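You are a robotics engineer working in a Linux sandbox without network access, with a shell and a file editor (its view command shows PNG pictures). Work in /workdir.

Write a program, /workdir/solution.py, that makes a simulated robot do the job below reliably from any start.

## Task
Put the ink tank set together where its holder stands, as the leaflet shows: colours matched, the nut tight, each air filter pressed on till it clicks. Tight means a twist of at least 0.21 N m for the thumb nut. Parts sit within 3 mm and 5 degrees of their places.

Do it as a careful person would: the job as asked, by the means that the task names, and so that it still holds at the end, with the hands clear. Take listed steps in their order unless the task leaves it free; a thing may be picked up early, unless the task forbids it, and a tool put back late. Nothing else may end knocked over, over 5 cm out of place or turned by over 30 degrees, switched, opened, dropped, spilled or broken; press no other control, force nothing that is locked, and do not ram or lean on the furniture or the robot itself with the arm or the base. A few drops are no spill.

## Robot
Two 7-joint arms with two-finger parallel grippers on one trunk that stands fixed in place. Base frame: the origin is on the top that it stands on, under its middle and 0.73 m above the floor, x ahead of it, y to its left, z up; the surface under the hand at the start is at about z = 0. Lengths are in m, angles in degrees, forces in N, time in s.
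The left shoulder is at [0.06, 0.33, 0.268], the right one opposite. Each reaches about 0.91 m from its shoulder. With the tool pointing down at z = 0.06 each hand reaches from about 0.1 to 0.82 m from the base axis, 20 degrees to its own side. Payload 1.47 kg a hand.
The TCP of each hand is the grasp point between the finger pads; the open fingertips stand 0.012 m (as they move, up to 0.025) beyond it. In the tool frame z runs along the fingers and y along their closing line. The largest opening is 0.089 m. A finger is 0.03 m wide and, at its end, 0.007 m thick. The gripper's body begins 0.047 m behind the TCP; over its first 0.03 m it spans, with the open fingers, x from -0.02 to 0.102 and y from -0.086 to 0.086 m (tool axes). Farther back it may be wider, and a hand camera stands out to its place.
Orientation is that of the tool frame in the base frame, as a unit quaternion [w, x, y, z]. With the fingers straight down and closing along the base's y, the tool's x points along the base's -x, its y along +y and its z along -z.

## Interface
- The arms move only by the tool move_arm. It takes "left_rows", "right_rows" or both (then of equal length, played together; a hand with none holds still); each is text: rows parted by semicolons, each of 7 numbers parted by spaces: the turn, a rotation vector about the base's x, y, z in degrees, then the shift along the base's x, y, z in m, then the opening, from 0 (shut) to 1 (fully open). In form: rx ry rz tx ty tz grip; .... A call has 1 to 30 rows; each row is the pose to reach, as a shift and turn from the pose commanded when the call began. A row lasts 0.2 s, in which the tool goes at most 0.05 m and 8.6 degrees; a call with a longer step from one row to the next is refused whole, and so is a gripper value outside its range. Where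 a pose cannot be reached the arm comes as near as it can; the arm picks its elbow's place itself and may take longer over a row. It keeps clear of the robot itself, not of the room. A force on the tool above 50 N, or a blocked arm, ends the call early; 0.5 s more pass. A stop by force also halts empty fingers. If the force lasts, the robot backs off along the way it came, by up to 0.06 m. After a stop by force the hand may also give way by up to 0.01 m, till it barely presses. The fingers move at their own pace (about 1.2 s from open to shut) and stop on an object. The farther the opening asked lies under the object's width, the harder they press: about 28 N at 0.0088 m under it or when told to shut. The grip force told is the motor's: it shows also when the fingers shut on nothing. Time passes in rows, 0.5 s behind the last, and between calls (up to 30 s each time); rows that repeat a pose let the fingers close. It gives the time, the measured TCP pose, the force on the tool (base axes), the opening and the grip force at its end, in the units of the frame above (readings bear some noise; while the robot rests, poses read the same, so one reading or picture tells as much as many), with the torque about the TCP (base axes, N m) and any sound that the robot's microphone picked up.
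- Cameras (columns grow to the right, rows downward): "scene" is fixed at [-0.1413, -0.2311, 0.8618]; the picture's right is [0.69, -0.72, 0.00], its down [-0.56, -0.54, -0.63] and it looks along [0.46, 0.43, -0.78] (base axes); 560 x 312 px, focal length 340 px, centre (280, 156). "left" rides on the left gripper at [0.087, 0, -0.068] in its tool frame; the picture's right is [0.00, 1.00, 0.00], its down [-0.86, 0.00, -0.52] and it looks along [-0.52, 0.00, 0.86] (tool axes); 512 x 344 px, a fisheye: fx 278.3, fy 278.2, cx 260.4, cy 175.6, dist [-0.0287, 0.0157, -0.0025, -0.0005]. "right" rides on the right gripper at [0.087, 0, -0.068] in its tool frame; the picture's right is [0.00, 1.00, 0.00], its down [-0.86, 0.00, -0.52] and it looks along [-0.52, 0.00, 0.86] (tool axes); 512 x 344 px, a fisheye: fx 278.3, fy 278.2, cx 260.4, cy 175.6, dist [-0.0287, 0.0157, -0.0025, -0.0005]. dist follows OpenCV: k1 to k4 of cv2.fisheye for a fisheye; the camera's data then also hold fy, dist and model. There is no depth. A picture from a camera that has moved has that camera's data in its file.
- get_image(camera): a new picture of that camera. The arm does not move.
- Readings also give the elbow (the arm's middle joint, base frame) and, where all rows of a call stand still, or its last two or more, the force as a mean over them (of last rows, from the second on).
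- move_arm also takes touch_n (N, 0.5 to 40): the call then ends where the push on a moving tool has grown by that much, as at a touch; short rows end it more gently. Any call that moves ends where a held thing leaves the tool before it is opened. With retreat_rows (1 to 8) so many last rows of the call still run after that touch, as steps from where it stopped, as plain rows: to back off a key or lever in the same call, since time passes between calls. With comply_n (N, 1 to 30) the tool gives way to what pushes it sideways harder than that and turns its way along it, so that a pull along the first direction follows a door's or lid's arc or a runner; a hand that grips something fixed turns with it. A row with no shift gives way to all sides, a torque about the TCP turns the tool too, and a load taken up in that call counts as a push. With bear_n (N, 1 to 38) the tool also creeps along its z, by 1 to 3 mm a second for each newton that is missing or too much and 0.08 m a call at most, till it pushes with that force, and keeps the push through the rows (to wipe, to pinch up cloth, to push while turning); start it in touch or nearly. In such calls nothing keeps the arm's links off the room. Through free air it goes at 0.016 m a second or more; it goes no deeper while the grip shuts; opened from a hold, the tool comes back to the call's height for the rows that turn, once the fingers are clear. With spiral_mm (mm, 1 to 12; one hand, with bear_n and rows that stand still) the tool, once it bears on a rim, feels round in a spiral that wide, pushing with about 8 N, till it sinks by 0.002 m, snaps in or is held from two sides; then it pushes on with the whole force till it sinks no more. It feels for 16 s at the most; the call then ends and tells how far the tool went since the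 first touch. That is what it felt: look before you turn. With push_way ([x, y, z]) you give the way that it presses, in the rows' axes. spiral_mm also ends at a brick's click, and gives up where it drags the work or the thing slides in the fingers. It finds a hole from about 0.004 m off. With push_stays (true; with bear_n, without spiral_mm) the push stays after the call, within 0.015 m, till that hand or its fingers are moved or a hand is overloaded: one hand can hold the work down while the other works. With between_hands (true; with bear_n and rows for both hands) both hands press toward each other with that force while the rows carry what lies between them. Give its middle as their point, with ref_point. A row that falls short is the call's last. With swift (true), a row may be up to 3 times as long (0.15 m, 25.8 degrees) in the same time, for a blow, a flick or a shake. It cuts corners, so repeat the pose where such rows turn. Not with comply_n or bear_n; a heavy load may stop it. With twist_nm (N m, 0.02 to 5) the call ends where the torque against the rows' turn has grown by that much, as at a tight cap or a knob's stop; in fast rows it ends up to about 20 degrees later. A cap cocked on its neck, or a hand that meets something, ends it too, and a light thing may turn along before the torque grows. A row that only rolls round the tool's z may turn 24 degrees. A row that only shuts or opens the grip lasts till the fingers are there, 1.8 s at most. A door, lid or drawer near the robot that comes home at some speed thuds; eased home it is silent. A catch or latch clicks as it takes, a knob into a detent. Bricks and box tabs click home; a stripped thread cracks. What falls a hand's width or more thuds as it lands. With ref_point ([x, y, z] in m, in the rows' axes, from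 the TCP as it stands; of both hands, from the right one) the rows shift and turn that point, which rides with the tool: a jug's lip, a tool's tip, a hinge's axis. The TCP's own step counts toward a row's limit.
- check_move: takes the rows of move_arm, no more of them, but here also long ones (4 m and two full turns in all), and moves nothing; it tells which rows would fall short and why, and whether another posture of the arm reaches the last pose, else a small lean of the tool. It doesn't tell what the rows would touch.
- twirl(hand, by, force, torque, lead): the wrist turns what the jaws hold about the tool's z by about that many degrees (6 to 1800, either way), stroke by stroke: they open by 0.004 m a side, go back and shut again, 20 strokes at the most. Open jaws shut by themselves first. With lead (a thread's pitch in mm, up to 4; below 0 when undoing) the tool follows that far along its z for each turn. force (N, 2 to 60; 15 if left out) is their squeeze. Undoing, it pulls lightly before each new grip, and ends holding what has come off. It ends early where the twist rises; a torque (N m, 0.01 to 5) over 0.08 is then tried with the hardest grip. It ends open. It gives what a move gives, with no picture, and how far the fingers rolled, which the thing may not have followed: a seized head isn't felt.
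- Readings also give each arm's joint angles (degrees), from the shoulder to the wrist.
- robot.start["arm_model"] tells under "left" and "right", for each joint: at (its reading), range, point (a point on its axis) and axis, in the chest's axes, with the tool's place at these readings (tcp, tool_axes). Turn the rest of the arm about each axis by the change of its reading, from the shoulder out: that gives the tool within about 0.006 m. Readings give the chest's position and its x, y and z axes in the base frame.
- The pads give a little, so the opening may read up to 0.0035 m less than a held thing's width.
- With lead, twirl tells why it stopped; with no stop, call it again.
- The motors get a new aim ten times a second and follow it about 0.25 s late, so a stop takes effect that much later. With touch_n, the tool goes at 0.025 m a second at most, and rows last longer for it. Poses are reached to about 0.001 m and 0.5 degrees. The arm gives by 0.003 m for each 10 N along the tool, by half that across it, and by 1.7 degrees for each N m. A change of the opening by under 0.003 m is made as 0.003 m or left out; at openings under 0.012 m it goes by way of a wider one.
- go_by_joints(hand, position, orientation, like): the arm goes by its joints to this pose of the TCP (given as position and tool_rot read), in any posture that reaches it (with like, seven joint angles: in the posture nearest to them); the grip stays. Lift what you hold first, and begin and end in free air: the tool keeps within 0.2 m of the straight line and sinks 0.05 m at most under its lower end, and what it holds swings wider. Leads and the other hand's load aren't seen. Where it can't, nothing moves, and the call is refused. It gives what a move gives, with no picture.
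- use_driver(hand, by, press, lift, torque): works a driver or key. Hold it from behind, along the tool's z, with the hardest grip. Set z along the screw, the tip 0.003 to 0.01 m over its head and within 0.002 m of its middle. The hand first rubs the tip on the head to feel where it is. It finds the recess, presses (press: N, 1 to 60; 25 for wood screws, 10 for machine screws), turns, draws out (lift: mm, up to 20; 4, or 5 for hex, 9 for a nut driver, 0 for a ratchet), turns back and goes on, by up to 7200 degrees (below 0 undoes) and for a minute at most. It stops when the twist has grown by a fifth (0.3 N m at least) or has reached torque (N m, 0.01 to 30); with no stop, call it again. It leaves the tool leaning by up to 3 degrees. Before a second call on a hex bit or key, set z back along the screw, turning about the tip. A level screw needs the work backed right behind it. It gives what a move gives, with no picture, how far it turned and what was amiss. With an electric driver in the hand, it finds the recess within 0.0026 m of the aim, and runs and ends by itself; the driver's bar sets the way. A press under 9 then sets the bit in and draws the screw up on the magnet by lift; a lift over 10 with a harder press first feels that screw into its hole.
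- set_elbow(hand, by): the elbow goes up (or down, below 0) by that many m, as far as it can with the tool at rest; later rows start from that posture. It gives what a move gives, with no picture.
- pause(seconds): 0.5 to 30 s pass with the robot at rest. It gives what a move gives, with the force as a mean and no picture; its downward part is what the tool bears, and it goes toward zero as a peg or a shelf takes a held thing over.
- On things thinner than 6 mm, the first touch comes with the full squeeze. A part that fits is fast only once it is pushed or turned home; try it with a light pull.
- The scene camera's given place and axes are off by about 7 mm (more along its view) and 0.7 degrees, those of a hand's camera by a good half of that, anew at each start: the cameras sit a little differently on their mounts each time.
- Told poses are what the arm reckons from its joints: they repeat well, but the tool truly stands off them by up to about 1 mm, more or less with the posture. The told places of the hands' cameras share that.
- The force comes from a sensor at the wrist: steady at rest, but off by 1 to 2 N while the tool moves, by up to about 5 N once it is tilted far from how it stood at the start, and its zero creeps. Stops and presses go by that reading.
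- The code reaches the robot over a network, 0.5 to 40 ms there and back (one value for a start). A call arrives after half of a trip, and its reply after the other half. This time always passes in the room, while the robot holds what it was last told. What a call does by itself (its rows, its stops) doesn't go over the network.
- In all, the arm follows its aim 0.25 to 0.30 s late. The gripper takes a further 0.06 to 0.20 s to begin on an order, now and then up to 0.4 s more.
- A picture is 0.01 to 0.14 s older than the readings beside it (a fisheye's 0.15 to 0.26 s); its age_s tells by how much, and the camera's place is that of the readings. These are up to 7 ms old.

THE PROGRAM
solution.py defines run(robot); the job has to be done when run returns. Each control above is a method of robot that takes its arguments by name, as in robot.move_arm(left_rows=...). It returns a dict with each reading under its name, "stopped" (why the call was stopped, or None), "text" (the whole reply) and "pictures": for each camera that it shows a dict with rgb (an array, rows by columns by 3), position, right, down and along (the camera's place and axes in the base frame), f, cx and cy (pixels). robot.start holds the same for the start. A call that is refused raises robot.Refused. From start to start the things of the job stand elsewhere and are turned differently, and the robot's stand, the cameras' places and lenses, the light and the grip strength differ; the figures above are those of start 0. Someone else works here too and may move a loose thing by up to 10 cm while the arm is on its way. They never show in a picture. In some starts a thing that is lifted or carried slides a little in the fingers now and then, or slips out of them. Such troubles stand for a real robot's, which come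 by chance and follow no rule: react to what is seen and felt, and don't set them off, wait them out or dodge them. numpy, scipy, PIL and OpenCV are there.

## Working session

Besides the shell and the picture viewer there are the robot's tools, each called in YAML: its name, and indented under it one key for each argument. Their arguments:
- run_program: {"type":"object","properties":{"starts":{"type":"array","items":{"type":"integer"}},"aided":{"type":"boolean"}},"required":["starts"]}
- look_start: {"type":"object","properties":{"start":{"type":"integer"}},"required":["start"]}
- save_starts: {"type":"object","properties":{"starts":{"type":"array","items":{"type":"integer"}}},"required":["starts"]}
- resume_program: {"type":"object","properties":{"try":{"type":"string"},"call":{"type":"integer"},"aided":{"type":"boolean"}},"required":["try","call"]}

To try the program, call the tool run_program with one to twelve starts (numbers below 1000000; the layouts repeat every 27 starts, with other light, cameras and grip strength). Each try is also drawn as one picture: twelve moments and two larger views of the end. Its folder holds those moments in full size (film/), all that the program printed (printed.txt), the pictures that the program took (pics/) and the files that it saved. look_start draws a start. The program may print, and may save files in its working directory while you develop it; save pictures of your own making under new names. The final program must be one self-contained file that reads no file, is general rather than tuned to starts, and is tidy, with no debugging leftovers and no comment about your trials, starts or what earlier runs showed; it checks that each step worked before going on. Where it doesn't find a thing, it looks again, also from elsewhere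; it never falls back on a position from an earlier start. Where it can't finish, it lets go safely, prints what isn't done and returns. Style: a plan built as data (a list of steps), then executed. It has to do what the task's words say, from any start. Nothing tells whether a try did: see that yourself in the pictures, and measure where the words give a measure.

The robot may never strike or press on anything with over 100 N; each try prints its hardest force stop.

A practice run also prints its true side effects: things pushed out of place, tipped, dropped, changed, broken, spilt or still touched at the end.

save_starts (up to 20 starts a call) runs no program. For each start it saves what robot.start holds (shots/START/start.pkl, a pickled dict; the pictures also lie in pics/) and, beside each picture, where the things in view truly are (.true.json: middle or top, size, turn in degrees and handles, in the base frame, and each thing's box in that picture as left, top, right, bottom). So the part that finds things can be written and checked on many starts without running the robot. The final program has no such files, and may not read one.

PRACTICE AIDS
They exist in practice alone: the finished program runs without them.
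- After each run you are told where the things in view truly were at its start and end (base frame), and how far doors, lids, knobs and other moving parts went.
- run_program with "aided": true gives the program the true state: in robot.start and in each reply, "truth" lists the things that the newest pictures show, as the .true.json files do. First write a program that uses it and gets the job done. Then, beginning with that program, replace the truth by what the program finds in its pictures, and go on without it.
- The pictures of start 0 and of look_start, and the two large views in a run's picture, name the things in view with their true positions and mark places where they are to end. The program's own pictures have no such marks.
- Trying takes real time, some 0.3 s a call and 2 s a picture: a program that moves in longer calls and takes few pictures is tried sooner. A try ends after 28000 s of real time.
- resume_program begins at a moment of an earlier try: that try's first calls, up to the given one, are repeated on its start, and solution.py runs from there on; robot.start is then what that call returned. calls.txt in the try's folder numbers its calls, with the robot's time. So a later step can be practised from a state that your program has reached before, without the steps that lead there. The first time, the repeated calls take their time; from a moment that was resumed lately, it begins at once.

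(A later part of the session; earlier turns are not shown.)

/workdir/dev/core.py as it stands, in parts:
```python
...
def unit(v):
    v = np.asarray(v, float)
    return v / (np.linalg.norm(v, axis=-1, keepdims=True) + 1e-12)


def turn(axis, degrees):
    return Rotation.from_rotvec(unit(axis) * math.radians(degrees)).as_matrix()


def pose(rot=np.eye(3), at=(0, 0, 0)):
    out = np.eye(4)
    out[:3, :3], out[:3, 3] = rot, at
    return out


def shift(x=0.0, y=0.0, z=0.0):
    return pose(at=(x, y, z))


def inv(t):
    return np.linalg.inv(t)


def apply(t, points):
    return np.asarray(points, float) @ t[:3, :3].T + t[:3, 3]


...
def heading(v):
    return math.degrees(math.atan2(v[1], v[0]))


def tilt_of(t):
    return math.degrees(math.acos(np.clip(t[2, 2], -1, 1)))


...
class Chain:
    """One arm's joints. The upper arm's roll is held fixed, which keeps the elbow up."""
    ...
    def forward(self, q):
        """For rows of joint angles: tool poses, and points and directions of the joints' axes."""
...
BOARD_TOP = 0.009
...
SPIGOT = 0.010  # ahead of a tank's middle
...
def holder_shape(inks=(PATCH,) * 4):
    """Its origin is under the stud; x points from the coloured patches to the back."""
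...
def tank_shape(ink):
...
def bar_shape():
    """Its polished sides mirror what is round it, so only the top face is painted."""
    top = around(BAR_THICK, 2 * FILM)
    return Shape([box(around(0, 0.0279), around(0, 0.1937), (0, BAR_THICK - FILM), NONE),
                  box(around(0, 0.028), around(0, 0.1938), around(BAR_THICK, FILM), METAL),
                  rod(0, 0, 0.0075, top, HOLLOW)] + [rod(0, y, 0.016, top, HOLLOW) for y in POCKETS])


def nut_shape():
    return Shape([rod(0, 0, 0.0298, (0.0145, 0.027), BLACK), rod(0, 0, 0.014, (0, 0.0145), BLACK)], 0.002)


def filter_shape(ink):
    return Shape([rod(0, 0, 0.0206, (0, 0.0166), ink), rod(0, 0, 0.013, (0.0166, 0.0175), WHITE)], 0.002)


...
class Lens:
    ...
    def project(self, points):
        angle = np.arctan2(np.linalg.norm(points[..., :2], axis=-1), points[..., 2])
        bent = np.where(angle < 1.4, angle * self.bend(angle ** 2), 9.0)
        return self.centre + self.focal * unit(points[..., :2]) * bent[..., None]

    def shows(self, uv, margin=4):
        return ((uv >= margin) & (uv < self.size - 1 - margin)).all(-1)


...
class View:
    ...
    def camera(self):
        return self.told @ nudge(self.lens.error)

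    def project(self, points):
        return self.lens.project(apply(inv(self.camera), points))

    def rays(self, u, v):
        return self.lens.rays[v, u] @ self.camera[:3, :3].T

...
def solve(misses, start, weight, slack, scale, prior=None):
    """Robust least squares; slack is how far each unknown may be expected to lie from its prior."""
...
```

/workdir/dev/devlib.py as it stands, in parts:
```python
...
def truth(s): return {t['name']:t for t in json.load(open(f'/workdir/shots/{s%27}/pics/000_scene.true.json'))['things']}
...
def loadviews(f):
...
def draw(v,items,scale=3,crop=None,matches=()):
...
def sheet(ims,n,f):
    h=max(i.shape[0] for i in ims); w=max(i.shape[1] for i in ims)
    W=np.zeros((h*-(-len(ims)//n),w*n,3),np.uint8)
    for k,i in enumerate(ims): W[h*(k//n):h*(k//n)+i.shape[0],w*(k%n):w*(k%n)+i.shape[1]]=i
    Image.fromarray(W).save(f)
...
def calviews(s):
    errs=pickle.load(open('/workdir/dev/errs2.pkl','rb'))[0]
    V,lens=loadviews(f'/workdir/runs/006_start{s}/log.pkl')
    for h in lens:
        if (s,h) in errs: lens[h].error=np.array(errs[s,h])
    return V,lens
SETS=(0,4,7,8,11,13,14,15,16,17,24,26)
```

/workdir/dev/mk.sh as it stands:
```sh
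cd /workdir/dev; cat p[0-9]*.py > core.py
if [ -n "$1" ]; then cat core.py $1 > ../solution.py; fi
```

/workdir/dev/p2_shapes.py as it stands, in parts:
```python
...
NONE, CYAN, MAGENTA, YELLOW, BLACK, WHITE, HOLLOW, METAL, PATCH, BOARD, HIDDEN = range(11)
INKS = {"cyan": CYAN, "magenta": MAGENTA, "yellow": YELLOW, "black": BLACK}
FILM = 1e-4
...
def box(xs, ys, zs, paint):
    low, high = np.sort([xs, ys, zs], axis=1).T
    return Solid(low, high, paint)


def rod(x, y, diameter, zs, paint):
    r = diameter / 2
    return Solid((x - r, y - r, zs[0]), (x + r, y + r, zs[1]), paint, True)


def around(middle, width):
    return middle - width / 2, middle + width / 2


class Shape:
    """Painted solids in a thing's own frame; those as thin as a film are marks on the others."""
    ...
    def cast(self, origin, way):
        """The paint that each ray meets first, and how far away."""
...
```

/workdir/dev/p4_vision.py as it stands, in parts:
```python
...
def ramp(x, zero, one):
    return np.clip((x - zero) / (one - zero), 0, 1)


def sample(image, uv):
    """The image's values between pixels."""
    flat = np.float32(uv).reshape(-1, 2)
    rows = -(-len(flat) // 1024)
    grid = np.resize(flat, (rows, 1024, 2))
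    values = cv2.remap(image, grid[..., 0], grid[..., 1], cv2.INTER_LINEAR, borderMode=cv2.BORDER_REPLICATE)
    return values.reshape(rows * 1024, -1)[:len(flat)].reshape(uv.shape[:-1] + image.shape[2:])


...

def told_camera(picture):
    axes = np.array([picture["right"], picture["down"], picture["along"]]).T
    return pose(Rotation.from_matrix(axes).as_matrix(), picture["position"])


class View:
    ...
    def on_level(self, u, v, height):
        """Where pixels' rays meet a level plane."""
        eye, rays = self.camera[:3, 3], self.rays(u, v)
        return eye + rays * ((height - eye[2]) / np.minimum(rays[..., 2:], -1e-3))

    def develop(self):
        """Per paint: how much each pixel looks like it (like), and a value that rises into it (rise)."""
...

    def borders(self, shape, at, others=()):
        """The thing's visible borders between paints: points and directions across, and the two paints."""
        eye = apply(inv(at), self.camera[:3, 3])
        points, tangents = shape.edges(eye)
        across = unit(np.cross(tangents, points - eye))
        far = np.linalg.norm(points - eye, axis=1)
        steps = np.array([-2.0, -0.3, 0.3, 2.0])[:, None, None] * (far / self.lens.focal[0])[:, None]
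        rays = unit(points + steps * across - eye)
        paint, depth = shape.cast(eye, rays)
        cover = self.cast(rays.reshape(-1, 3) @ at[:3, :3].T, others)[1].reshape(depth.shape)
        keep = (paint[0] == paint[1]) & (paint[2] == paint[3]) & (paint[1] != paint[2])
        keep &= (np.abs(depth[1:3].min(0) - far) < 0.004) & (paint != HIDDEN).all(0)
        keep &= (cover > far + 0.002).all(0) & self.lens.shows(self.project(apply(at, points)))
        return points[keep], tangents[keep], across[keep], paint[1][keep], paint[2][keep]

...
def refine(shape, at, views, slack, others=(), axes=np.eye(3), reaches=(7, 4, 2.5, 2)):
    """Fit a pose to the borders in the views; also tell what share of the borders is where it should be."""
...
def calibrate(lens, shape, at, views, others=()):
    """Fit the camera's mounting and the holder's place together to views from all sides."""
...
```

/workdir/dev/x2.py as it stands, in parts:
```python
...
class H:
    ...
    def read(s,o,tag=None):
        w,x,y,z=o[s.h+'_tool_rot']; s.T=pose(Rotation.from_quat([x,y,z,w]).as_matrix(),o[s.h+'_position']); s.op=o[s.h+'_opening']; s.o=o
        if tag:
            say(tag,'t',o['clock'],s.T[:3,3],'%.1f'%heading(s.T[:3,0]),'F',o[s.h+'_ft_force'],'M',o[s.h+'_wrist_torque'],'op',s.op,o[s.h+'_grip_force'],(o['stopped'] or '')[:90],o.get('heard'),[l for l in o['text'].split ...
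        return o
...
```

View /tmp/a.png

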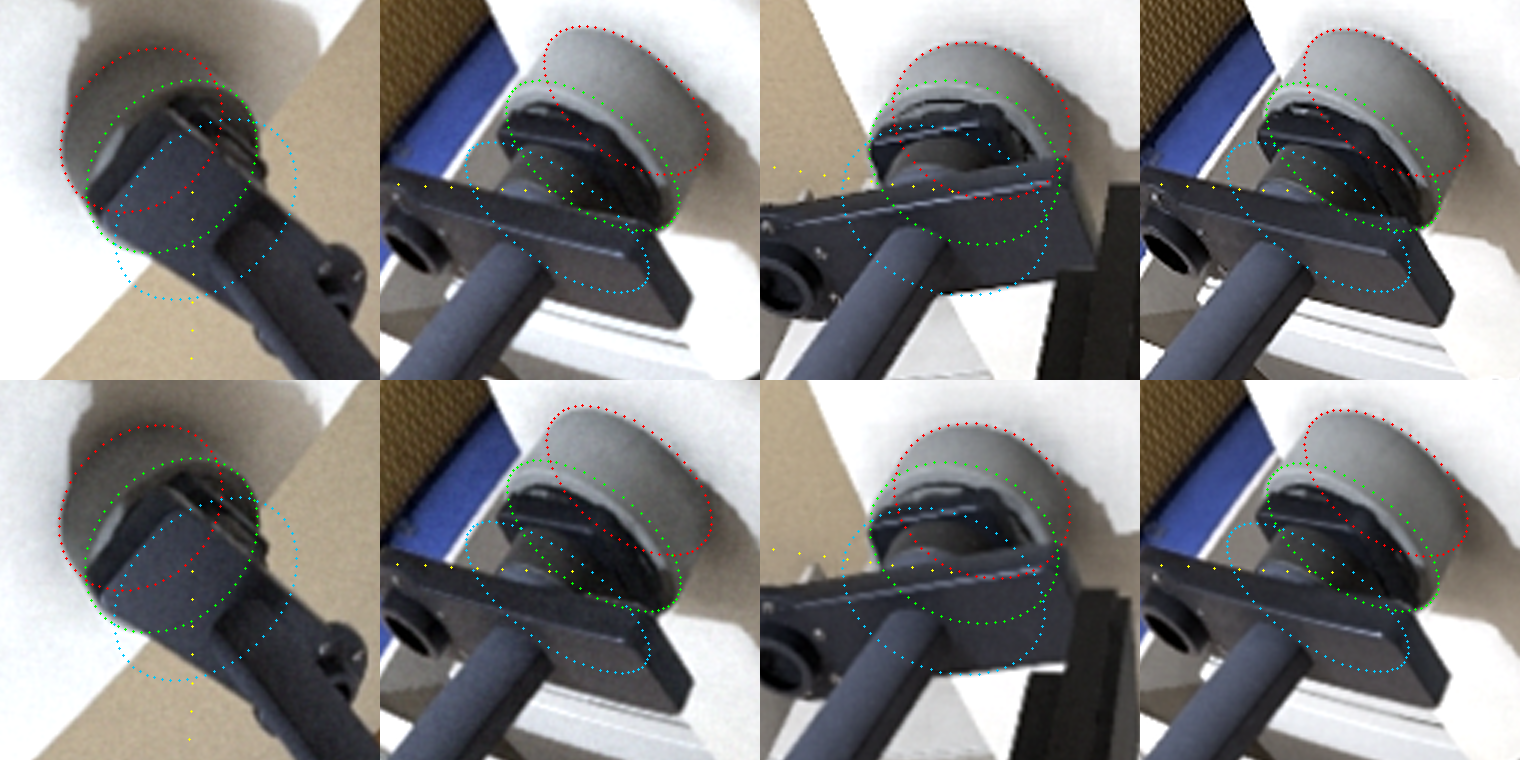

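```bash
cd /workdir/dev; cat > /tmp/v.py <<'E'
import sys; sys.path.insert(0,'/workdir/dev')
from devlib import *
V,lens=calviews(7)
W=[v for v in V if v.lens.shows(v.project(np.array([0,0,.06])),25) and np.isinf(v.cast(unit(np.array([[0,0,.06]])-v.camera[:3,3]),[])[1][0])]
def ray(k,x,y):
    v=W[k]; uv=v.project(np.array([0,0,.06]))+(np.array([x,y])-190)/3; return v.camera[:3,3],v.rays(int(round(uv[0])),int(round(uv[1])))
def tri(*rs):
    A=sum(np.eye(3)-np.outer(d,d) for o,d in rs); b=sum((np.eye(3)-np.outer(d,d))@o for o,d in rs); p=np.linalg.solve(A,b); return p,max(np.linalg.norm(np.cross(p-o,d)) for o,d in rs)
for a in ((167,112),(103,212)):
    for b in ((298,182),(328,258),(303,160)):
        print(a,b,tri(ray(0,*a),ray(2,*b)))
print('pole foot',tri(ray(0,232,258),ray(2,165,245),ray(1,142,272)))
mast=Shape([rod(0,0,.1,(0,.05),HIDDEN),box((-.16,.042),(-.04,.04),(.05,.105),HIDDEN),rod(-.005,0,.04,(.1,.9),HIDDEN)])
bases=Shape([rod(.06,y,d,z,HIDDEN) for y in(-.33,.33) for d,z in((.128,(0,.04)),(.096,(0,.16)))])
ims=[]
for k in (2,9,8,5,10,0):
    v=V[k]; im=draw(v,[],1); u,w=np.meshgrid(np.arange(512),np.arange(344))
    for sh in mast,bases:
        m=np.isfinite(sh.cast(v.camera[:3,3],v.rays(u,w))[1]).astype(np.uint8); im[cv2.morphologyEx(m,cv2.MORPH_GRADIENT,np.ones((2,2)))>0]=(255,0,0)
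    ims.append(im)
sheet(ims,3,'/tmp/a.png')
st=pickle.load(open('/workdir/shots/7/start.pkl','rb')); ch=Chain(st,'left'); print(ch.low,ch.high)
q=np.array([[0,-10,0,115,0,75,0.]]); t,p,a=ch.forward(q); print(t[0],p[0],a[0])
E
python3 /tmp/v.py
```

```text
(167, 112) (298, 182) (array([ 0.0427, -0.0196,  0.0483]), np.float64(0.008384621536956812))
(167, 112) (328, 258) (array([ 0.0672, -0.027 ,  0.0928]), np.float64(0.0006127564923408983))
(167, 112) (303, 160) (array([ 0.0412, -0.0168,  0.04  ]), np.float64(0.01285397814133462))
(103, 212) (298, 182) (array([0.0693, 0.0222, 0.1024]), np.float64(0.0010881934580489175))
(103, 212) (328, 258) (array([0.0876, 0.0117, 0.135 ]), np.float64(0.005673297076485198))
(103, 212) (303, 160) (array([0.068 , 0.025 , 0.0957]), np.float64(0.0046205667406338455))
pole foot (array([0.0023, 0.0049, 0.111 ]), np.float64(0.002931510712404317))
[-175. -116. -175.   -3. -175.  -95. -175.] [175. 118. 175. 181. 175. 178. 175.]
[[ 1.     -0.0006  0.      0.4878]
 [-0.0006 -1.      0.      0.3301]
 [ 0.     -0.     -1.      0.305 ]
 [ 0.      0.      0.      1.    ]] [[0.0601 0.3302 0.2679]
 [0.0601 0.3302 0.2679]
 [0.0092 0.3302 0.5565]
 [0.061  0.3302 0.5656]
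 [0.4119 0.33   0.5518]
 [0.4119 0.33   0.5518]
 [0.4878 0.33   0.4548]] [[ 0.      0.     -1.    ]
 [ 0.0005  1.      0.    ]
 [ 0.1736 -0.0001 -0.9848]
 [ 0.0006  1.      0.    ]
 [-0.9659  0.0005  0.2588]
 [ 0.0006  1.      0.    ]
 [-0.     -0.      1.    ]]
```

View /tmp/a.png

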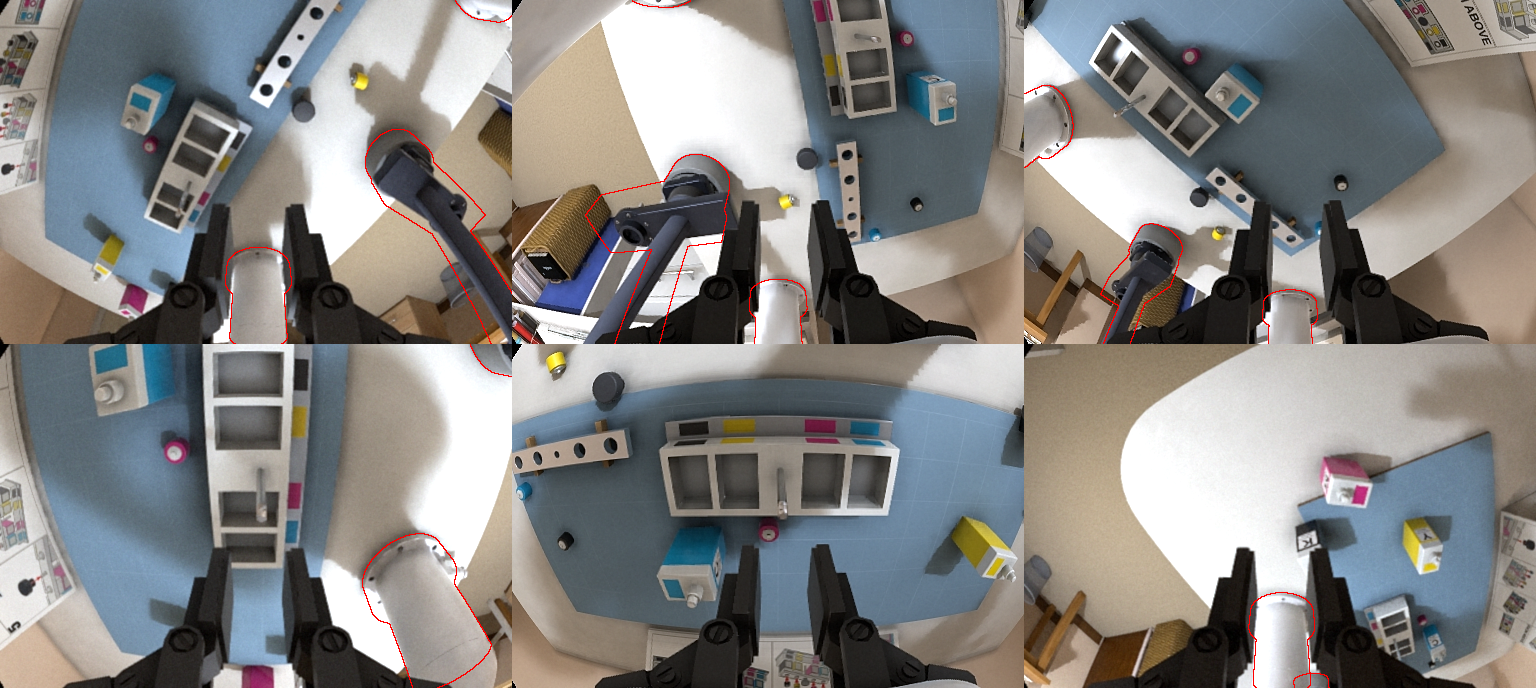

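```bash
cd /workdir/dev; cat > /tmp/v.py <<'E'
import sys; sys.path.insert(0,'/workdir/dev')
from devlib import *
V,lens=calviews(7)
v=V[9]; o=v.camera[:3,3]
for u,w in ((160,230),(120,290),(88,340)):
    d=v.rays(u,w); print(o+d*(-o[1]/d[1]))
E
python3 /tmp/v.py
cat > p5_find.py <<'E'


# ---------------------------------------------------------------- the room, and finding things in it

AREA = np.array([[0.02, -0.32], [0.62, 0.70]])  # the part of the table that is searched
SPOTS = np.stack(np.meshgrid(*[np.linspace(-1, 1, 28)] * 2), -1).reshape(-1, 2)
LEVEL = (0.01, 0.01, 0.002, 0.01, 0.01, 0.2)  # slack of a pose that rests flat, and of one that may lean
LEANING = (0.01, 0.01, 0.01, 0.2, 0.2, 0.2)


def lattice(middle, reach, step):
    n = int(reach / step + 0.5)
    return middle + step * np.stack(np.meshgrid(*[np.arange(-n, n + 1)] * 2), -1).reshape(-1, 2)


def raised(xy, z):
    return np.concatenate([xy, np.broadcast_to(z, xy.shape[:-1])[..., None]], -1)


def upward(axis):
    """The shortest turn that brings an axis to point up."""
    return turn(np.cross(axis, Z) + 1e-9 * X, math.degrees(math.acos(np.clip(axis @ Z, -1, 1))))


@dataclass(eq=False)
class Thing:
    name: str
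    shape: Shape
    paint: int  # what tells it best from the ground
    ups: tuple  # its axes that may point up at rest
    is_round: bool = False
    props: tuple = (0.0,)  # how high over the ground it may rest
    at: np.ndarray = None

    @property
    def middle(self):
        return apply(self.at, self.shape.middle)

    def rests(self):
        """For each way of resting, its turns about the vertical."""
        for up in self.ups:
            yaws = [0] if self.is_round and abs(up[2]) > 0.5 else range(0, 360, 15)
            yield np.array([turn(Z, yaw) @ upward(up) for yaw in yaws])

    def rested(self, rot, xy, level):
        """Its pose when turned so, with its middle over xy and its lowest point on that level."""
        height = np.abs(rot[2]) @ (self.shape.high - self.shape.middle)
        return pose(rot, np.r_[xy, level + height] - rot @ self.shape.middle)


class Room:
    """What is known to be where. Fixtures are (shape, pose) pairs."""

    def __init__(self, shoulders):
        feet = [rod(x, y, d, (0, z), HIDDEN) for x, y, _ in shoulders for d, z in ((0.13, 0.04), (0.098, 0.17))]
        mast = [rod(0, 0, 0.102, (0, 0.09), HIDDEN), box((-0.12, 0.071), (-0.029, 0.029), (0.085, 0.108), HIDDEN)]
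        self.robot = [(Shape(solids), np.eye(4)) for solids in (feet[:2], feet[2:], mast)]
        self.robot.append((Shape([rod(0, 0, 0.045, (0, 0.8), HIDDEN)]), pose(turn(Y, -15), (0, 0, 0.1))))
        self.board = None
        self.fixtures = {}
        self.things = []

    def others(self, *but):
        return self.robot + list(self.fixtures.values()) + [
            (t.shape, t.at) for t in self.things if t.at is not None and t not in but]

    def inside_board(self, xy):
        """How far points lie inside the board's edge."""
        shape, at = self.board
        return (shape.high[:2] - np.abs(apply(inv(at), raised(np.asarray(xy), 0.0))[..., :2])).min(-1)

    def level(self, xy):
        return BOARD_TOP * (self.inside_board(xy) > 0)

    def find_board(self, views):
        """Find the blue board, and keep the room behind it free for the leaflet that leans there."""
        step = 0.002
        grid = np.stack(np.meshgrid(*[np.arange(a - 0.05, b + 0.05, step) for a, b in AREA.T]), -1)
        points = raised(grid.reshape(-1, 2), BOARD_TOP)
        blue, seen = np.zeros((2, len(points)))
        for view in views:
            uv = view.project(points)
            shown = view.lens.shows(uv) & (sample(view.backdrop(self.robot)[0], uv, cv2.INTER_NEAREST) != HIDDEN)
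            weight = shown / np.linalg.norm(points - view.camera[:3, 3], axis=1) ** 3
            blue += weight * sample(view.like[BOARD], uv)
            seen += weight
        mask = np.uint8(blue > 0.5 * seen).reshape(grid.shape[:2])
        mask = cv2.morphologyEx(mask, cv2.MORPH_OPEN, np.ones((9, 9)))
        count, labels, stats, _ = cv2.connectedComponentsWithStats(mask)
        if count < 2:
            return False
        outline = cv2.boxPoints(cv2.minAreaRect(np.float32(grid[labels == 1 + stats[1:, 4].argmax()])))
        sides = sorted([outline[1] - outline[0], outline[2] - outline[1]], key=np.linalg.norm)
        middle = outline.mean(0)
        at = pose(turn(Z, heading(sides[0] * np.sign(sides[0] @ middle))), (*middle, 0))
        half = np.linalg.norm(sides, axis=1) / 2
        local = apply(inv(at), points)[:, :2]
        edges = np.zeros((2, 2))
        for k, end in np.ndindex(2, 2):
            out = (2 * end - 1) * local[:, k] - half[k]
            strip = (np.abs(out) < 0.02) & (np.abs(local[:, 1 - k]) < half[1 - k] - 0.02) & (seen > 0)
            rings = np.int32((out[strip] + 0.02) / step)
            share = np.bincount(rings, blue[strip] / seen[strip], 20) / np.maximum(np.bincount(rings, None, 20), 1)
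            edges[k, end] = (2 * end - 1) * (half[k] - 0.02 + step * ramp(share / share.max(), 0.3, 0.7).sum())
        at = at @ shift(*edges.mean(1))
        xs, ys = edges - edges.mean(1, keepdims=True)
        self.board = Shape([box(xs, ys, (-0.01, BOARD_TOP - FILM), HOLLOW), box(xs, ys, around(BOARD_TOP, FILM), BOARD)]), at
        leaflet = Shape([box((-0.005, 0.03), around(0, 0.56), (-0.01, 0.34), HIDDEN)])
        self.fixtures["leaflet"] = leaflet, at @ pose(turn(Y, 35), (xs[1] + 0.008, 0, 0))
        return True


class Search:
    """Looks for one thing in some views, by laying its painted shape over what the known things leave unexplained."""

    def __init__(self, room, thing, views):
        self.room, self.thing, self.views, self.shape = room, thing, views, thing.shape
        self.others = room.others(thing)
        self.paints = sorted({s.paint for s in self.shape.solids} - {NONE, HIDDEN})
        self.backdrops = {view: view.backdrop(self.others, [room.board]) for view in views}

    def evidence(self, view, uv, far, paints):
        """At pixels: whether a thing that far away would show, and for each paint how much better it fits."""
        paint, depth = self.backdrops[view]
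        u, v = np.moveaxis(np.int32(np.clip(uv + 0.5, 0, view.lens.size - 1)), -1, 0)
        behind = paint[v, u]
        shown = view.lens.shows(uv) & (behind != HIDDEN) & (depth[v, u] > far)
        explained = view.like[behind, v, u]
        return shown, [shown * (view.like[p, v, u] - explained) for p in paints]

    def seeds(self, near, reach, count):
        """The likeliest places within reach of near, or anywhere."""
        size = np.sort(self.shape.high - self.shape.low)
        step = size[1] / 7
        grid = np.stack(np.meshgrid(*[np.arange(a, b, step) for a, b in AREA.T]), -1)
        votes = np.zeros(grid.shape[:2], np.float32)
        points = raised(grid, self.room.level(grid) + self.thing.props[0] + min(0.45 * size[1], 0.025))
        for view in self.views:
            far = np.linalg.norm(points - view.camera[:3, 3], axis=-1)
            fit, = self.evidence(view, view.project(points), far, [self.thing.paint])[1]
            votes += np.maximum(fit, 0.25 * fit)
        votes = cv2.GaussianBlur(votes, (0, 0), 0.3 * self.shape.radius / step)
        peaks = (votes == cv2.dilate(votes, np.ones((7, 7)))) & (votes > 0.02)
        if near is not None:
            peaks &= np.linalg.norm(grid - near[:2], axis=-1) < reach
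        return grid[peaks][np.argsort(-votes[peaks])[:count]]

    def rate(self, rots, middles):
        """For every turn at every place: the evidence for it, and how much of that its telling paint could give."""
        score, most = np.zeros((2, len(rots), len(middles)))
        told = score.copy()
        centre = middles.mean(0)
        for view in self.views:
            eye, spot = view.camera[:3, 3], view.project(centre)
            if not view.lens.shows(spot, -25):
                continue
            way, far = unit(centre - eye), np.linalg.norm(centre - eye)
            across = unit(np.cross(way, view.camera[:3, 1]))
            screen = centre + self.shape.radius * 1.05 * SPOTS @ np.array([across, np.cross(way, across)])
            uv = view.project(screen) + (view.project(middles) - spot)[:, None]
            shown, fits = self.evidence(view, uv, far, self.paints)
            if shown.any():
                origins = self.shape.middle + (eye - centre) @ rots
                painted = self.shape.cast(np.float32(origins[:, None]), np.float32(unit(screen - eye) @ rots))[0]
                for paint, fit in zip(self.paints, fits):
                    cover = np.float32(painted == paint) / far
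                    score += cover @ fit.T
                    if paint == self.thing.paint:
                        told += cover @ fit.T
                        most += cover @ np.float32(shown).T
        return score, told, most

    def best_near(self, rots, middle, reach, step):
        middles = raised(lattice(middle[:2], reach, step), middle[2])
        score = self.rate(rots, middles)[0]
        i, j = np.unravel_index(score.argmax(), score.shape)
        return score[i, j], rots[i], middles[j]

    def judge(self, at):
        """The evidence for a pose, and the share of its telling paint that is there (None where it wouldn't show)."""
        score, told, most = (v.item() for v in self.rate(at[None, :3, :3], apply(at, [self.shape.middle])))
        return score, (told / most if most > 30 else None)

    def fit(self, at, slack):
        at, share = refine(self.shape, at, self.views, slack, self.others)
        score, quality = self.judge(at)
        return Sighting(at, score * (0.5 + share), quality or 0.0, share)

    def run(self, near=None, reach=0.0):
        """The best sighting of the thing, if it is a convincing one."""
        thing, step = self.thing, np.sort(self.shape.high - self.shape.low)[1] / 7
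        rough = []
        for xy in self.seeds(near, reach, 4):
            for rots in thing.rests():
                for prop in thing.props:
                    middle = apply(thing.rested(rots[0], xy, self.room.level(xy) + prop), self.shape.middle)
                    rough.append((*self.best_near(rots, middle, 5 * step, step), prop))
        rough.sort(key=lambda r: -r[0])
        sightings = []
        for score, rot, middle, prop in rough[:4]:
            if score > max(0, 0.7 * rough[0][0]):
                for level in {0.0, BOARD_TOP} if abs(self.room.inside_board(middle[:2])) < 0.02 else {self.room.level(middle[:2])}:
                    start = apply(thing.rested(rot, middle[:2], level + prop), self.shape.middle)
                    rots = np.array([turn(Z, yaw) @ rot for yaw in (0, -3, 3, -6, 6, -10, 10)])
                    _, fine, spot = self.best_near(rots, start, 1.4 * step, step / 3)
                    sightings.append(self.fit(thing.rested(fine, spot[:2], level + prop), LEVEL))
        if not sightings:
            return None
        best = max(sightings, key=lambda s: s.merit)
        if best.share < 0.6 and len(self.views) > 1 and not thing.is_round:
            pivot = shift(*apply(best.at, self.shape.middle))
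            for axis in X, -X, Y, -Y:
                leaning = self.fit(pivot @ pose(turn(axis, 12)) @ inv(pivot) @ best.at, LEANING)
                if leaning.merit > 1.05 * best.merit:
                    best = leaning
        return best


@dataclass
class Sighting:
    at: np.ndarray
    merit: float
    quality: float  # the share of its telling paint that is there
    share: float  # the share of its borders that is there
E
python3 - <<'E'
s=open('/workdir/dev/p4_vision.py').read()
s=s.replace('''def sample(image, uv):''','''def sample(image, uv, how=cv2.INTER_LINEAR):''').replace("grid[..., 1], cv2.INTER_LINEAR,","grid[..., 1], how,")
s=s.replace('''    def borders(''','''    def backdrop(self, others, ground=()):
        """For each pixel, the paint that it should show and how far away the others hide what is behind."""
        u, v = np.meshgrid(*(np.arange(0, n, 2) for n in self.lens.size))
        rays = self.rays(u, v).reshape(-1, 3)
        paint, depth = self.cast(rays, others)
        paint[np.isfinite(depth) & (paint == NONE)] = HIDDEN
        for shape, at in ground:
            paint = np.where(paint, paint, shape.cast(apply(inv(at), self.camera[:3, 3]), rays @ at[:3, :3])[0])
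        paint = np.uint8(np.where(paint, paint, WHITE))
        return [a.reshape(u.shape).repeat(2, 0).repeat(2, 1) for a in (paint, np.float32(depth))]

    def borders(''')
s=s.replace('''def told_camera(''','''def balance(lens, views):
    """Take the camera's white from the brightest of the table in its views."""
    u, v = np.meshgrid(np.arange(0, lens.size[0], 3), np.arange(0, lens.size[1] * 5 // 8, 3))
    pixels = []
    for view in views:
        xy = view.on_level(u, v, 0.0)[..., :2]
        pixels.append(view.raw[v, u][((xy > AREA[0]) & (xy < AREA[1])).all(-1)])
    pixels = np.vstack(pixels).astype(float)
    light = pixels.sum(1)
    usable = pixels.max(1) < 250
    top = pixels[usable & (light >= np.percentile(light[usable], 82))]
    lens.white = np.median(top / top.sum(1, keepdims=True), 0) * np.percentile(light, 92)
    for view in views:
        view.develop()


def told_camera(''')
open('/workdir/dev/p4_vision.py','w').write(s)
E
cat >> devlib.py <<'E'
def mkthings():
    lying=(X,-X,Y,-Y)
    th=[Thing('tank holder',holder_shape(),WHITE,(Z,)),Thing('clamp bar',bar_shape(),METAL,(Z,),props=(0.012,0.0))]
    th+=[Thing(n+' ink tank',tank_shape(i),i,(Z,*lying)) for n,i in INKS.items()]
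    th+=[Thing('thumb nut',nut_shape(),BLACK,(Z,X,-Z),True)]
    th+=[Thing(n+' air filter',filter_shape(i),i,(Z,X,-Z),True) for n,i in INKS.items()]
    return th
def compare(t,T):
    tr=T.get(t.name)
    if tr is None or t.at is None: return 'missing'
    off={'tank holder':[0.002,0,0.055]}.get(t.name,[0,0,.05] if 'ink' in t.name else [0,0,.005] if 'bar' in t.name else [0,0,.014] if 'nut' in t.name else [0,0,.0105])
    d=(apply(t.at,off)-tr['centre'])*1000; tl=tilt_of(t.at)-tr['tilt']
    yaw=(heading(t.at[:3,0])-tr['yaw']-90+180)%360-180 if not t.is_round and tr['tilt']<45 else 0
    if 'bar' in t.name: yaw=(yaw+90)%180-90
    bad=np.abs(d).max()>2.5 or abs(tl)>5 or abs(yaw)>3
    return ('BAD ' if bad else '')+'d%s tilt %.0f(%+.0f) yaw%+.0f'%(d.round(1).tolist(),tr['tilt'],tl,yaw)
E
cat > t_find.py <<'E'
import sys,time; sys.path.insert(0,'/workdir/dev')
from devlib import *
verbose=len(sys.argv)>1 and len(sys.argv)<4
for s in map(int,sys.argv[1:]) if len(sys.argv)>1 else SETS:
    t0=time.time()
    V,lens=loadviews(f'/workdir/runs/006_start{s}/log.pkl'); T=truth(s)
    sv=[v for v in V if v.tag=='survey']
    for h in lens:
        balance(lens[h],[v for v in sv if v.hand==h])
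    for v in V: v.develop()
    room=Room([(.06,.33,.268),(.06,-.33,.268)]); room.things=th=mkthings()
    room.find_board(sv); H=th[0]
    r=Search(room,H,sv).run(); H.at=r.at; print(s,'holder',compare(H,T),'%.2f %.2f'%(r.quality,r.share),end=' | ')
    for h in lens:
        H.at,q=calibrate(lens[h],H.shape,H.at,[v for v in V if v.hand==h and v.tag!='survey']); print('%.2f'%q,end=' ')
    H.shape=holder_shape([CYAN,MAGENTA,YELLOW,BLACK])
    room.find_board(V); b=room.board; print('board',(b[1][:2,3]*1000).round(1),(b[0].high[:2]*1000).round(1),'%.2f'%heading(b[1][:3,0]),'t %.1f'%(time.time()-t0))
    out=[]
    for t in th[1:]:
        t1=time.time(); r=Search(room,t,V).run(); t.at=r and r.at
        c=compare(t,T); line='   %-18s %s q %.2f sh %.2f t %.1f'%(t.name,c,r.quality if r else 0,r.share if r else 0,time.time()-t1)
        if verbose or c[0]!='d' or r.quality<.55 or r.share<.45: print(line)
        if 'bar' in t.name: room.fixtures['blocks']=Shape([box((-.025,.025),(y-.009,y+.009),(-.012,0),HIDDEN) for y in(-.057,.057)]),t.at
E
sh mk.sh; python3 t_find.py 7 14
```

```text
[-0.0113  0.      0.1165]
[-0.0354  0.      0.2149]
[-0.0535  0.      0.2833]
7 holder BAD d[6.2, -3.5, 0.3] tilt 0(+1) yaw+0 0.69 0.44 | 0.91 0.87 board [356.1 176.1] [169.9 369.6] 0.00 t 2.9
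   clamp bar          d[1.7, 0.3, 1.1] tilt 0(+0) yaw+0 q 0.97 sh 0.56 t 2.8
   cyan ink tank      d[0.3, -1.0, 0.7] tilt 0(+1) yaw-0 q 0.76 sh 0.62 t 1.1
   magenta ink tank   d[-0.2, 0.4, -0.8] tilt 0(+0) yaw-1 q 0.75 sh 0.56 t 2.3
   yellow ink tank    d[-0.8, 1.3, -0.2] tilt 0(+0) yaw+1 q 0.81 sh 0.58 t 2.3
   black ink tank     BAD d[-3.8, 5.1, -8.0] tilt 0(+11) yaw+45 q 0.58 sh 0.32 t 5.7
   thumb nut          d[1.5, 0.0, -0.4] tilt 0(+0) yaw+0 q 0.78 sh 0.75 t 2.9
   cyan air filter    BAD d[2.7, 1.1, 0.2] tilt 0(+0) yaw+0 q 0.43 sh 0.61 t 2.1
   magenta air filter d[0.6, -0.6, 0.3] tilt 0(+0) yaw+0 q 0.88 sh 0.63 t 2.0
   yellow air filter  d[1.8, 0.7, 0.9] tilt 88(+2) yaw+0 q 0.65 sh 0.59 t 1.2
   black air filter   BAD d[-42.5, 281.5, -6.3] tilt 0(+90) yaw+0 q 0.61 sh 0.13 t 1.8
14 holder BAD d[8.8, 3.6, 1.6] tilt 0(+8) yaw+180 0.55 0.19 | 0.28 0.27 board [354.7 175.7] [171.9 370.1] 0.00 t 2.9
   clamp bar          d[0.2, -0.1, 2.0] tilt 0(+2) yaw-0 q 0.91 sh 0.45 t 3.3
   cyan ink tank      d[0.7, -0.3, -2.1] tilt 0(+1) yaw+1 q 0.80 sh 0.50 t 2.6
   magenta ink tank   BAD d[-4.9, 7.7, -0.4] tilt 90(+1) yaw+0 q 0.61 sh 0.38 t 3.4
   yellow ink tank    BAD d[0.7, 0.1, -2.6] tilt 0(+1) yaw+1 q 0.71 sh 0.56 t 2.5
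   black ink tank     BAD d[-0.5, 1.4, -2.9] tilt 0(+0) yaw-0 q 0.59 sh 0.48 t 3.6
   thumb nut          BAD d[0.2, -0.3, 5.9] tilt 0(+0) yaw+0 q 0.69 sh 0.59 t 2.0
   cyan air filter    BAD d[-84.9, 432.7, -0.7] tilt 0(+90) yaw+0 q 0.24 sh 0.32 t 1.8
   magenta air filter BAD d[-0.3, -1.9, -3.3] tilt 0(+0) yaw+0 q 0.72 sh 0.52 t 1.9
   yellow air filter  BAD d[-1.0, 0.2, -4.0] tilt 0(+0) yaw+0 q 0.51 sh 0.58 t 2.0
   black air filter   BAD d[-185.3, 180.0, -0.1] tilt 0(+90) yaw+0 q 0.97 sh 0.45 t 2.5
```

```bash
cd /workdir/dev; sed -i 's/pose(turn(Y, -15), (0, 0, 0.1))/pose(turn(Y, -14), (-0.007, 0, 0.1))/' p5_find.py; python3 - <<'E'
s=open('t_find.py').read()
s=s.replace("""    for h in lens:
        H.at,q=calibrate(lens[h],H.shape,H.at,[v for v in V if v.hand==h and v.tag!='survey']); print('%.2f'%q,end=' ')
""","""    for h in lens:
        fits=[]
        for flip in (0,180):
            lens[h].error=np.zeros(6)
            at,q=calibrate(lens[h],H.shape,H.at@shift(x=SPIGOT)@pose(turn(Z,flip))@shift(x=-SPIGOT),[v for v in V if v.hand==h and v.tag!='survey']); print('%.2f'%q,end=' '); fits.append((q,at,lens[h].error))
        q,H.at,lens[h].error=max(fits,key=lambda f:f[0])
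    print(compare(H,T),end=' ')
""")
s+="""    pickle.dump(({h:(l.error,l.white) for h,l in lens.items()},[t.at for t in th]),open(f'/tmp/found{s}.pkl','wb'))
"""
open('t_find.py','w').write(s)
E
sh mk.sh; (python3 t_find.py 0 4 7 8 11 13 > /tmp/o1 &  python3 t_find.py 14 15 16 17 24 26 > /tmp/o2; wait); cat /tmp/o1 /tmp/o2
```

```text
0 holder BAD d[3.3, -1.6, -0.2] tilt 0(+0) yaw-1 0.73 0.54 | 0.92 0.66 0.87 0.65 d[-0.1, 0.4, -0.2] tilt 0(+0) yaw-1 board [356.6 178.5] [169.2 369.5] 0.00 t 5.5
   cyan air filter    d[1.0, 1.8, -0.6] tilt 0(+0) yaw+0 q 0.31 sh 0.56 t 2.3
4 holder BAD d[15.3, -1.4, -1.1] tilt 0(+0) yaw+180 0.79 0.46 | 0.68 0.91 0.90 0.65 d[-0.3, -1.0, -1.1] tilt 0(+0) yaw-0 board [354.5 176.1] [168.7 368.1] -0.27 t 5.4
   magenta ink tank   BAD d[0.4, -0.6, -1.3] tilt 0(+1) yaw+5 q 0.92 sh 0.72 t 3.0
   cyan air filter    BAD d[-4.5, 4.0, 2.2] tilt 90(-0) yaw+0 q 0.68 sh 0.57 t 5.0
7 holder BAD d[6.2, -3.5, 0.3] tilt 0(+1) yaw+0 0.69 0.44 | 0.91 0.69 0.87 0.66 d[0.7, -0.2, 0.3] tilt 0(+1) yaw+0 board [356.1 176.1] [169.9 369.6] 0.00 t 4.7
   black ink tank     BAD d[-3.8, 5.1, -8.0] tilt 0(+11) yaw+45 q 0.58 sh 0.32 t 19.0
   cyan air filter    BAD d[2.7, 1.1, 0.2] tilt 0(+0) yaw+0 q 0.43 sh 0.61 t 5.8
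   black air filter   BAD d[-42.5, 281.5, -6.3] tilt 0(+90) yaw+0 q 0.61 sh 0.13 t 2.4
8 holder BAD d[-4.2, -1.0, -1.5] tilt 0(+1) yaw-0 0.76 0.49 | 0.85 0.64 0.87 0.65 d[-0.7, -0.3, -1.5] tilt 0(+1) yaw-0 board [355.8 177.1] [168.8 367.9] 0.00 t 5.0
   clamp bar          BAD d[0.3, -0.0, -3.1] tilt 0(+1) yaw-0 q 0.97 sh 0.58 t 4.9
   thumb nut          BAD d[-0.1, 0.6, -2.7] tilt 94(-4) yaw+0 q 0.78 sh 0.64 t 3.2
   cyan air filter    BAD d[-0.7, 0.9, -3.2] tilt 0(+0) yaw+0 q 0.28 sh 0.71 t 3.2
   magenta air filter BAD d[0.4, 0.2, -2.6] tilt 0(+0) yaw+0 q 0.92 sh 0.88 t 2.5
   yellow air filter  d[-1.1, 0.4, -2.2] tilt 0(+0) yaw+0 q 0.29 sh 0.49 t 3.8
11 holder BAD d[13.9, -3.0, -2.4] tilt 0(+1) yaw+180 0.73 0.33 | 0.68 0.90 0.85 0.62 d[0.2, 0.0, -2.4] tilt 0(+1) yaw+0 board [356.3 177. ] [168.3 368.6] 0.00 t 5.6
   clamp bar          BAD d[0.8, -1.1, -2.9] tilt 0(+0) yaw+0 q 0.97 sh 0.71 t 3.2
   cyan ink tank      BAD d[0.1, 0.5, -2.7] tilt 0(+1) yaw+1 q 0.71 sh 0.81 t 1.2
   magenta ink tank   BAD d[-0.4, 0.0, -2.8] tilt 0(+0) yaw+0 q 0.86 sh 0.73 t 3.8
   yellow ink tank    BAD d[0.6, 0.2, -3.6] tilt 0(+0) yaw-0 q 0.84 sh 0.78 t 1.2
   black ink tank     BAD d[-0.5, 0.3, -3.8] tilt 90(-0) yaw+0 q 0.72 sh 0.61 t 11.7
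   thumb nut          BAD d[0.7, -0.9, -3.2] tilt 0(+0) yaw+0 q 0.86 sh 0.77 t 5.9
   cyan air filter    d[1.5, -0.3, -2.4] tilt 0(+0) yaw+0 q 0.30 sh 0.75 t 2.9
13 holder BAD d[16.2, 0.7, 4.2] tilt 0(+0) yaw+180 0.78 0.44 | 0.69 0.92 0.91 0.65 BAD d[-0.2, 0.8, 4.3] tilt 0(+0) yaw-0 board [354.7 175.3] [171.2 369. ] -0.17 t 5.5
   clamp bar          BAD d[-0.8, 0.3, 3.9] tilt 0(+0) yaw-0 q 0.97 sh 0.81 t 3.5
   cyan ink tank      BAD d[-0.4, 0.2, 4.6] tilt 0(+0) yaw+0 q 0.87 sh 0.89 t 1.8
   magenta ink tank   BAD d[-0.7, 0.9, 4.8] tilt 0(+0) yaw+0 q 0.92 sh 0.81 t 2.9
   yellow ink tank    BAD d[-0.2, 0.1, 4.8] tilt 0(+0) yaw-1 q 0.85 sh 0.74 t 1.7
   black ink tank     BAD d[-0.3, -0.1, 5.0] tilt 0(+0) yaw-0 q 0.57 sh 0.80 t 12.4
   thumb nut          BAD d[-0.9, 1.2, 4.3] tilt 180(-0) yaw+0 q 0.96 sh 0.97 t 7.3
   cyan air filter    BAD d[-0.8, 0.5, 3.7] tilt 0(+0) yaw+0 q 0.52 sh 0.85 t 4.7
   magenta air filter BAD d[-0.5, 0.3, 3.6] tilt 0(+0) yaw+0 q 0.93 sh 0.92 t 3.2
   yellow air filter  BAD d[-1.4, 0.0, 4.3] tilt 88(+2) yaw+0 q 0.63 sh 0.72 t 2.4
   black air filter   BAD d[-0.7, 0.5, 3.3] tilt 0(+0) yaw+0 q 0.75 sh 0.94 t 4.6
14 holder BAD d[8.8, 3.6, 1.6] tilt 0(+8) yaw+180 0.55 0.19 | 0.28 0.31 0.31 0.27 BAD d[2.3, 1.8, 2.3] tilt 0(+8) yaw-1 board [355.3 174.1] [171.9 371.8] -0.00 t 4.4
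   clamp bar          BAD d[-0.2, 0.5, 4.8] tilt 0(+2) yaw+0 q 0.94 sh 0.50 t 8.1
   magenta ink tank   BAD d[-4.0, 6.4, 2.3] tilt 90(+0) yaw+0 q 0.63 sh 0.41 t 3.8
   black ink tank     BAD d[-1.5, 1.4, 6.2] tilt 0(+1) yaw-1 q 0.61 sh 0.48 t 9.5
   thumb nut          BAD d[-0.1, 0.1, 7.4] tilt 0(+0) yaw+0 q 0.73 sh 0.58 t 3.9
   cyan air filter    BAD d[-0.9, -0.6, 2.0] tilt 0(+180) yaw+0 q 0.33 sh 0.49 t 3.1
   yellow air filter  BAD d[-1.2, -0.4, 3.6] tilt 0(+0) yaw+0 q 0.55 sh 0.60 t 2.0
   black air filter   BAD d[-0.2, 1.1, 6.8] tilt 0(+0) yaw+0 q 0.57 sh 0.54 t 4.3
15 holder BAD d[20.0, -0.4, 2.6] tilt 0(+0) yaw+180 0.79 0.35 | 0.67 0.90 0.85 0.64 BAD d[-0.1, 0.0, 2.7] tilt 0(+0) yaw-0 board [355.8 175.1] [170.8 369.7] 0.18 t 6.3
   clamp bar          BAD d[0.2, -0.0, 2.6] tilt 0(+1) yaw+0 q 0.97 sh 0.69 t 8.8
   cyan ink tank      BAD d[0.1, -0.2, 2.7] tilt 0(+0) yaw-0 q 0.79 sh 0.90 t 10.6
   magenta ink tank   BAD d[0.4, 0.4, 3.1] tilt 0(+0) yaw+0 q 0.87 sh 0.87 t 13.4
   yellow ink tank    BAD d[0.6, 0.9, 3.5] tilt 0(+1) yaw+1 q 0.86 sh 0.73 t 4.6
   black ink tank     BAD d[-11.3, 25.8, -29.2] tilt 17(+68) yaw+5 q 0.77 sh 0.44 t 11.5
   thumb nut          BAD d[-0.2, 0.4, 2.7] tilt 0(+0) yaw+0 q 0.72 sh 0.92 t 3.0
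   cyan air filter    BAD d[-0.1, 0.1, 2.7] tilt 0(+0) yaw+0 q 0.36 sh 0.84 t 3.2
   magenta air filter BAD d[-0.1, -0.1, 2.9] tilt 0(+0) yaw+0 q 0.86 sh 0.84 t 2.9
   yellow air filter  d[-0.7, -0.5, 1.6] tilt 0(+0) yaw+0 q 0.25 sh 0.63 t 1.9
   black air filter   BAD d[-19.9, 269.9, -5.1] tilt 0(+180) yaw+0 q 0.48 sh 0.13 t 3.5
16 holder BAD d[-6.1, 4.3, -4.8] tilt 0(+0) yaw-1 0.71 0.45 | 0.90 0.67 0.90 0.65 BAD d[0.7, 0.3, -4.8] tilt 0(+0) yaw-0 board [354.9 178.3] [167.2 365.4] -0.20 t 6.2
   clamp bar          BAD d[-0.0, 0.1, -6.0] tilt 0(+0) yaw-0 q 0.94 sh 0.72 t 3.9
   cyan ink tank      BAD d[1.1, 0.3, -4.6] tilt 0(+0) yaw-0 q 0.91 sh 0.84 t 1.9
   magenta ink tank   BAD d[0.8, 1.3, -4.4] tilt 0(+0) yaw-1 q 0.90 sh 0.76 t 2.6
   yellow ink tank    BAD d[1.1, 0.6, -4.3] tilt 0(+1) yaw+0 q 0.90 sh 0.74 t 7.2
   black ink tank     BAD d[0.0, 1.4, -4.7] tilt 90(-0) yaw+0 q 0.81 sh 0.61 t 8.0
   thumb nut          BAD d[1.0, 1.6, -4.8] tilt 0(+0) yaw+0 q 0.71 sh 0.85 t 3.1
   cyan air filter    BAD d[0.0, 0.1, -6.2] tilt 0(+0) yaw+0 q 0.55 sh 0.80 t 2.3
   magenta air filter BAD d[0.5, 0.1, -5.4] tilt 0(+0) yaw+0 q 0.95 sh 0.91 t 5.6
   yellow air filter  BAD d[0.3, 0.3, -5.3] tilt 0(+0) yaw+0 q 0.47 sh 0.81 t 2.9
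   black air filter   BAD d[0.3, 0.2, -5.4] tilt 0(+0) yaw+0 q 0.74 sh 0.91 t 3.8
17 holder BAD d[0.6, 3.2, -3.1] tilt 0(+1) yaw+0 0.76 0.59 | 0.91 0.68 0.91 0.67 BAD d[-0.3, -0.2, -3.1] tilt 0(+1) yaw+0 board [303.5 175.3] [168.3 366.2] 0.00 t 4.2
   clamp bar          BAD d[-0.3, 0.0, -3.4] tilt 0(+0) yaw-0 q 0.97 sh 0.75 t 4.5
   cyan ink tank      BAD d[0.1, 0.2, -3.0] tilt 0(+0) yaw+0 q 0.83 sh 0.67 t 1.5
   magenta ink tank   BAD d[-2.8, 0.6, -3.8] tilt 90(+0) yaw+0 q 0.90 sh 0.64 t 2.9
   yellow ink tank    BAD d[0.9, 0.8, -2.9] tilt 0(+0) yaw+2 q 0.66 sh 0.65 t 1.5
   black ink tank     BAD d[10.1, 8.6, -35.9] tilt 0(+90) yaw+16 q 0.55 sh 0.27 t 20.0
   thumb nut          BAD d[-0.1, -0.2, -3.3] tilt 0(+0) yaw+0 q 0.59 sh 0.87 t 4.9
   cyan air filter    BAD d[-0.4, 0.2, -2.7] tilt 0(+0) yaw+0 q 0.55 sh 0.77 t 4.8
   magenta air filter BAD d[0.8, -1.3, -3.0] tilt 0(+0) yaw+0 q 0.79 sh 0.62 t 3.4
   yellow air filter  BAD d[0.0, 0.3, -3.3] tilt 0(+0) yaw+0 q 0.35 sh 0.70 t 2.5
   black air filter   BAD d[-200.7, 454.9, -10.0] tilt 0(+90) yaw+0 q 0.91 sh 0.35 t 3.1
24 holder BAD d[12.6, 0.7, -1.2] tilt 0(+1) yaw+180 0.71 0.30 | 0.67 0.92 0.87 0.64 d[-0.0, -0.3, -1.1] tilt 0(+1) yaw-0 board [355.2 176.8] [169.2 366.6] 0.00 t 5.1
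   cyan air filter    d[-1.1, 0.9, -1.4] tilt 0(+0) yaw+0 q 0.51 sh 0.84 t 2.2
   yellow air filter  d[-1.1, 0.6, -0.9] tilt 0(+0) yaw+0 q 0.22 sh 0.57 t 1.9
26 holder BAD d[-6.4, -2.3, -1.7] tilt 0(+1) yaw-0 0.65 0.39 | 0.89 0.66 0.85 0.63 d[0.1, -0.8, -1.6] tilt 0(+1) yaw-0 board [356.5 175.1] [169.5 368.2] 0.00 t 5.3
   yellow air filter  d[-0.3, -0.8, -2.5] tilt 0(+0) yaw+0 q 0.47 sh 0.75 t 2.8
   black air filter   d[0.4, -1.1, -1.3] tilt 0(+0) yaw+0 q 0.35 sh 0.97 t 1.7
```

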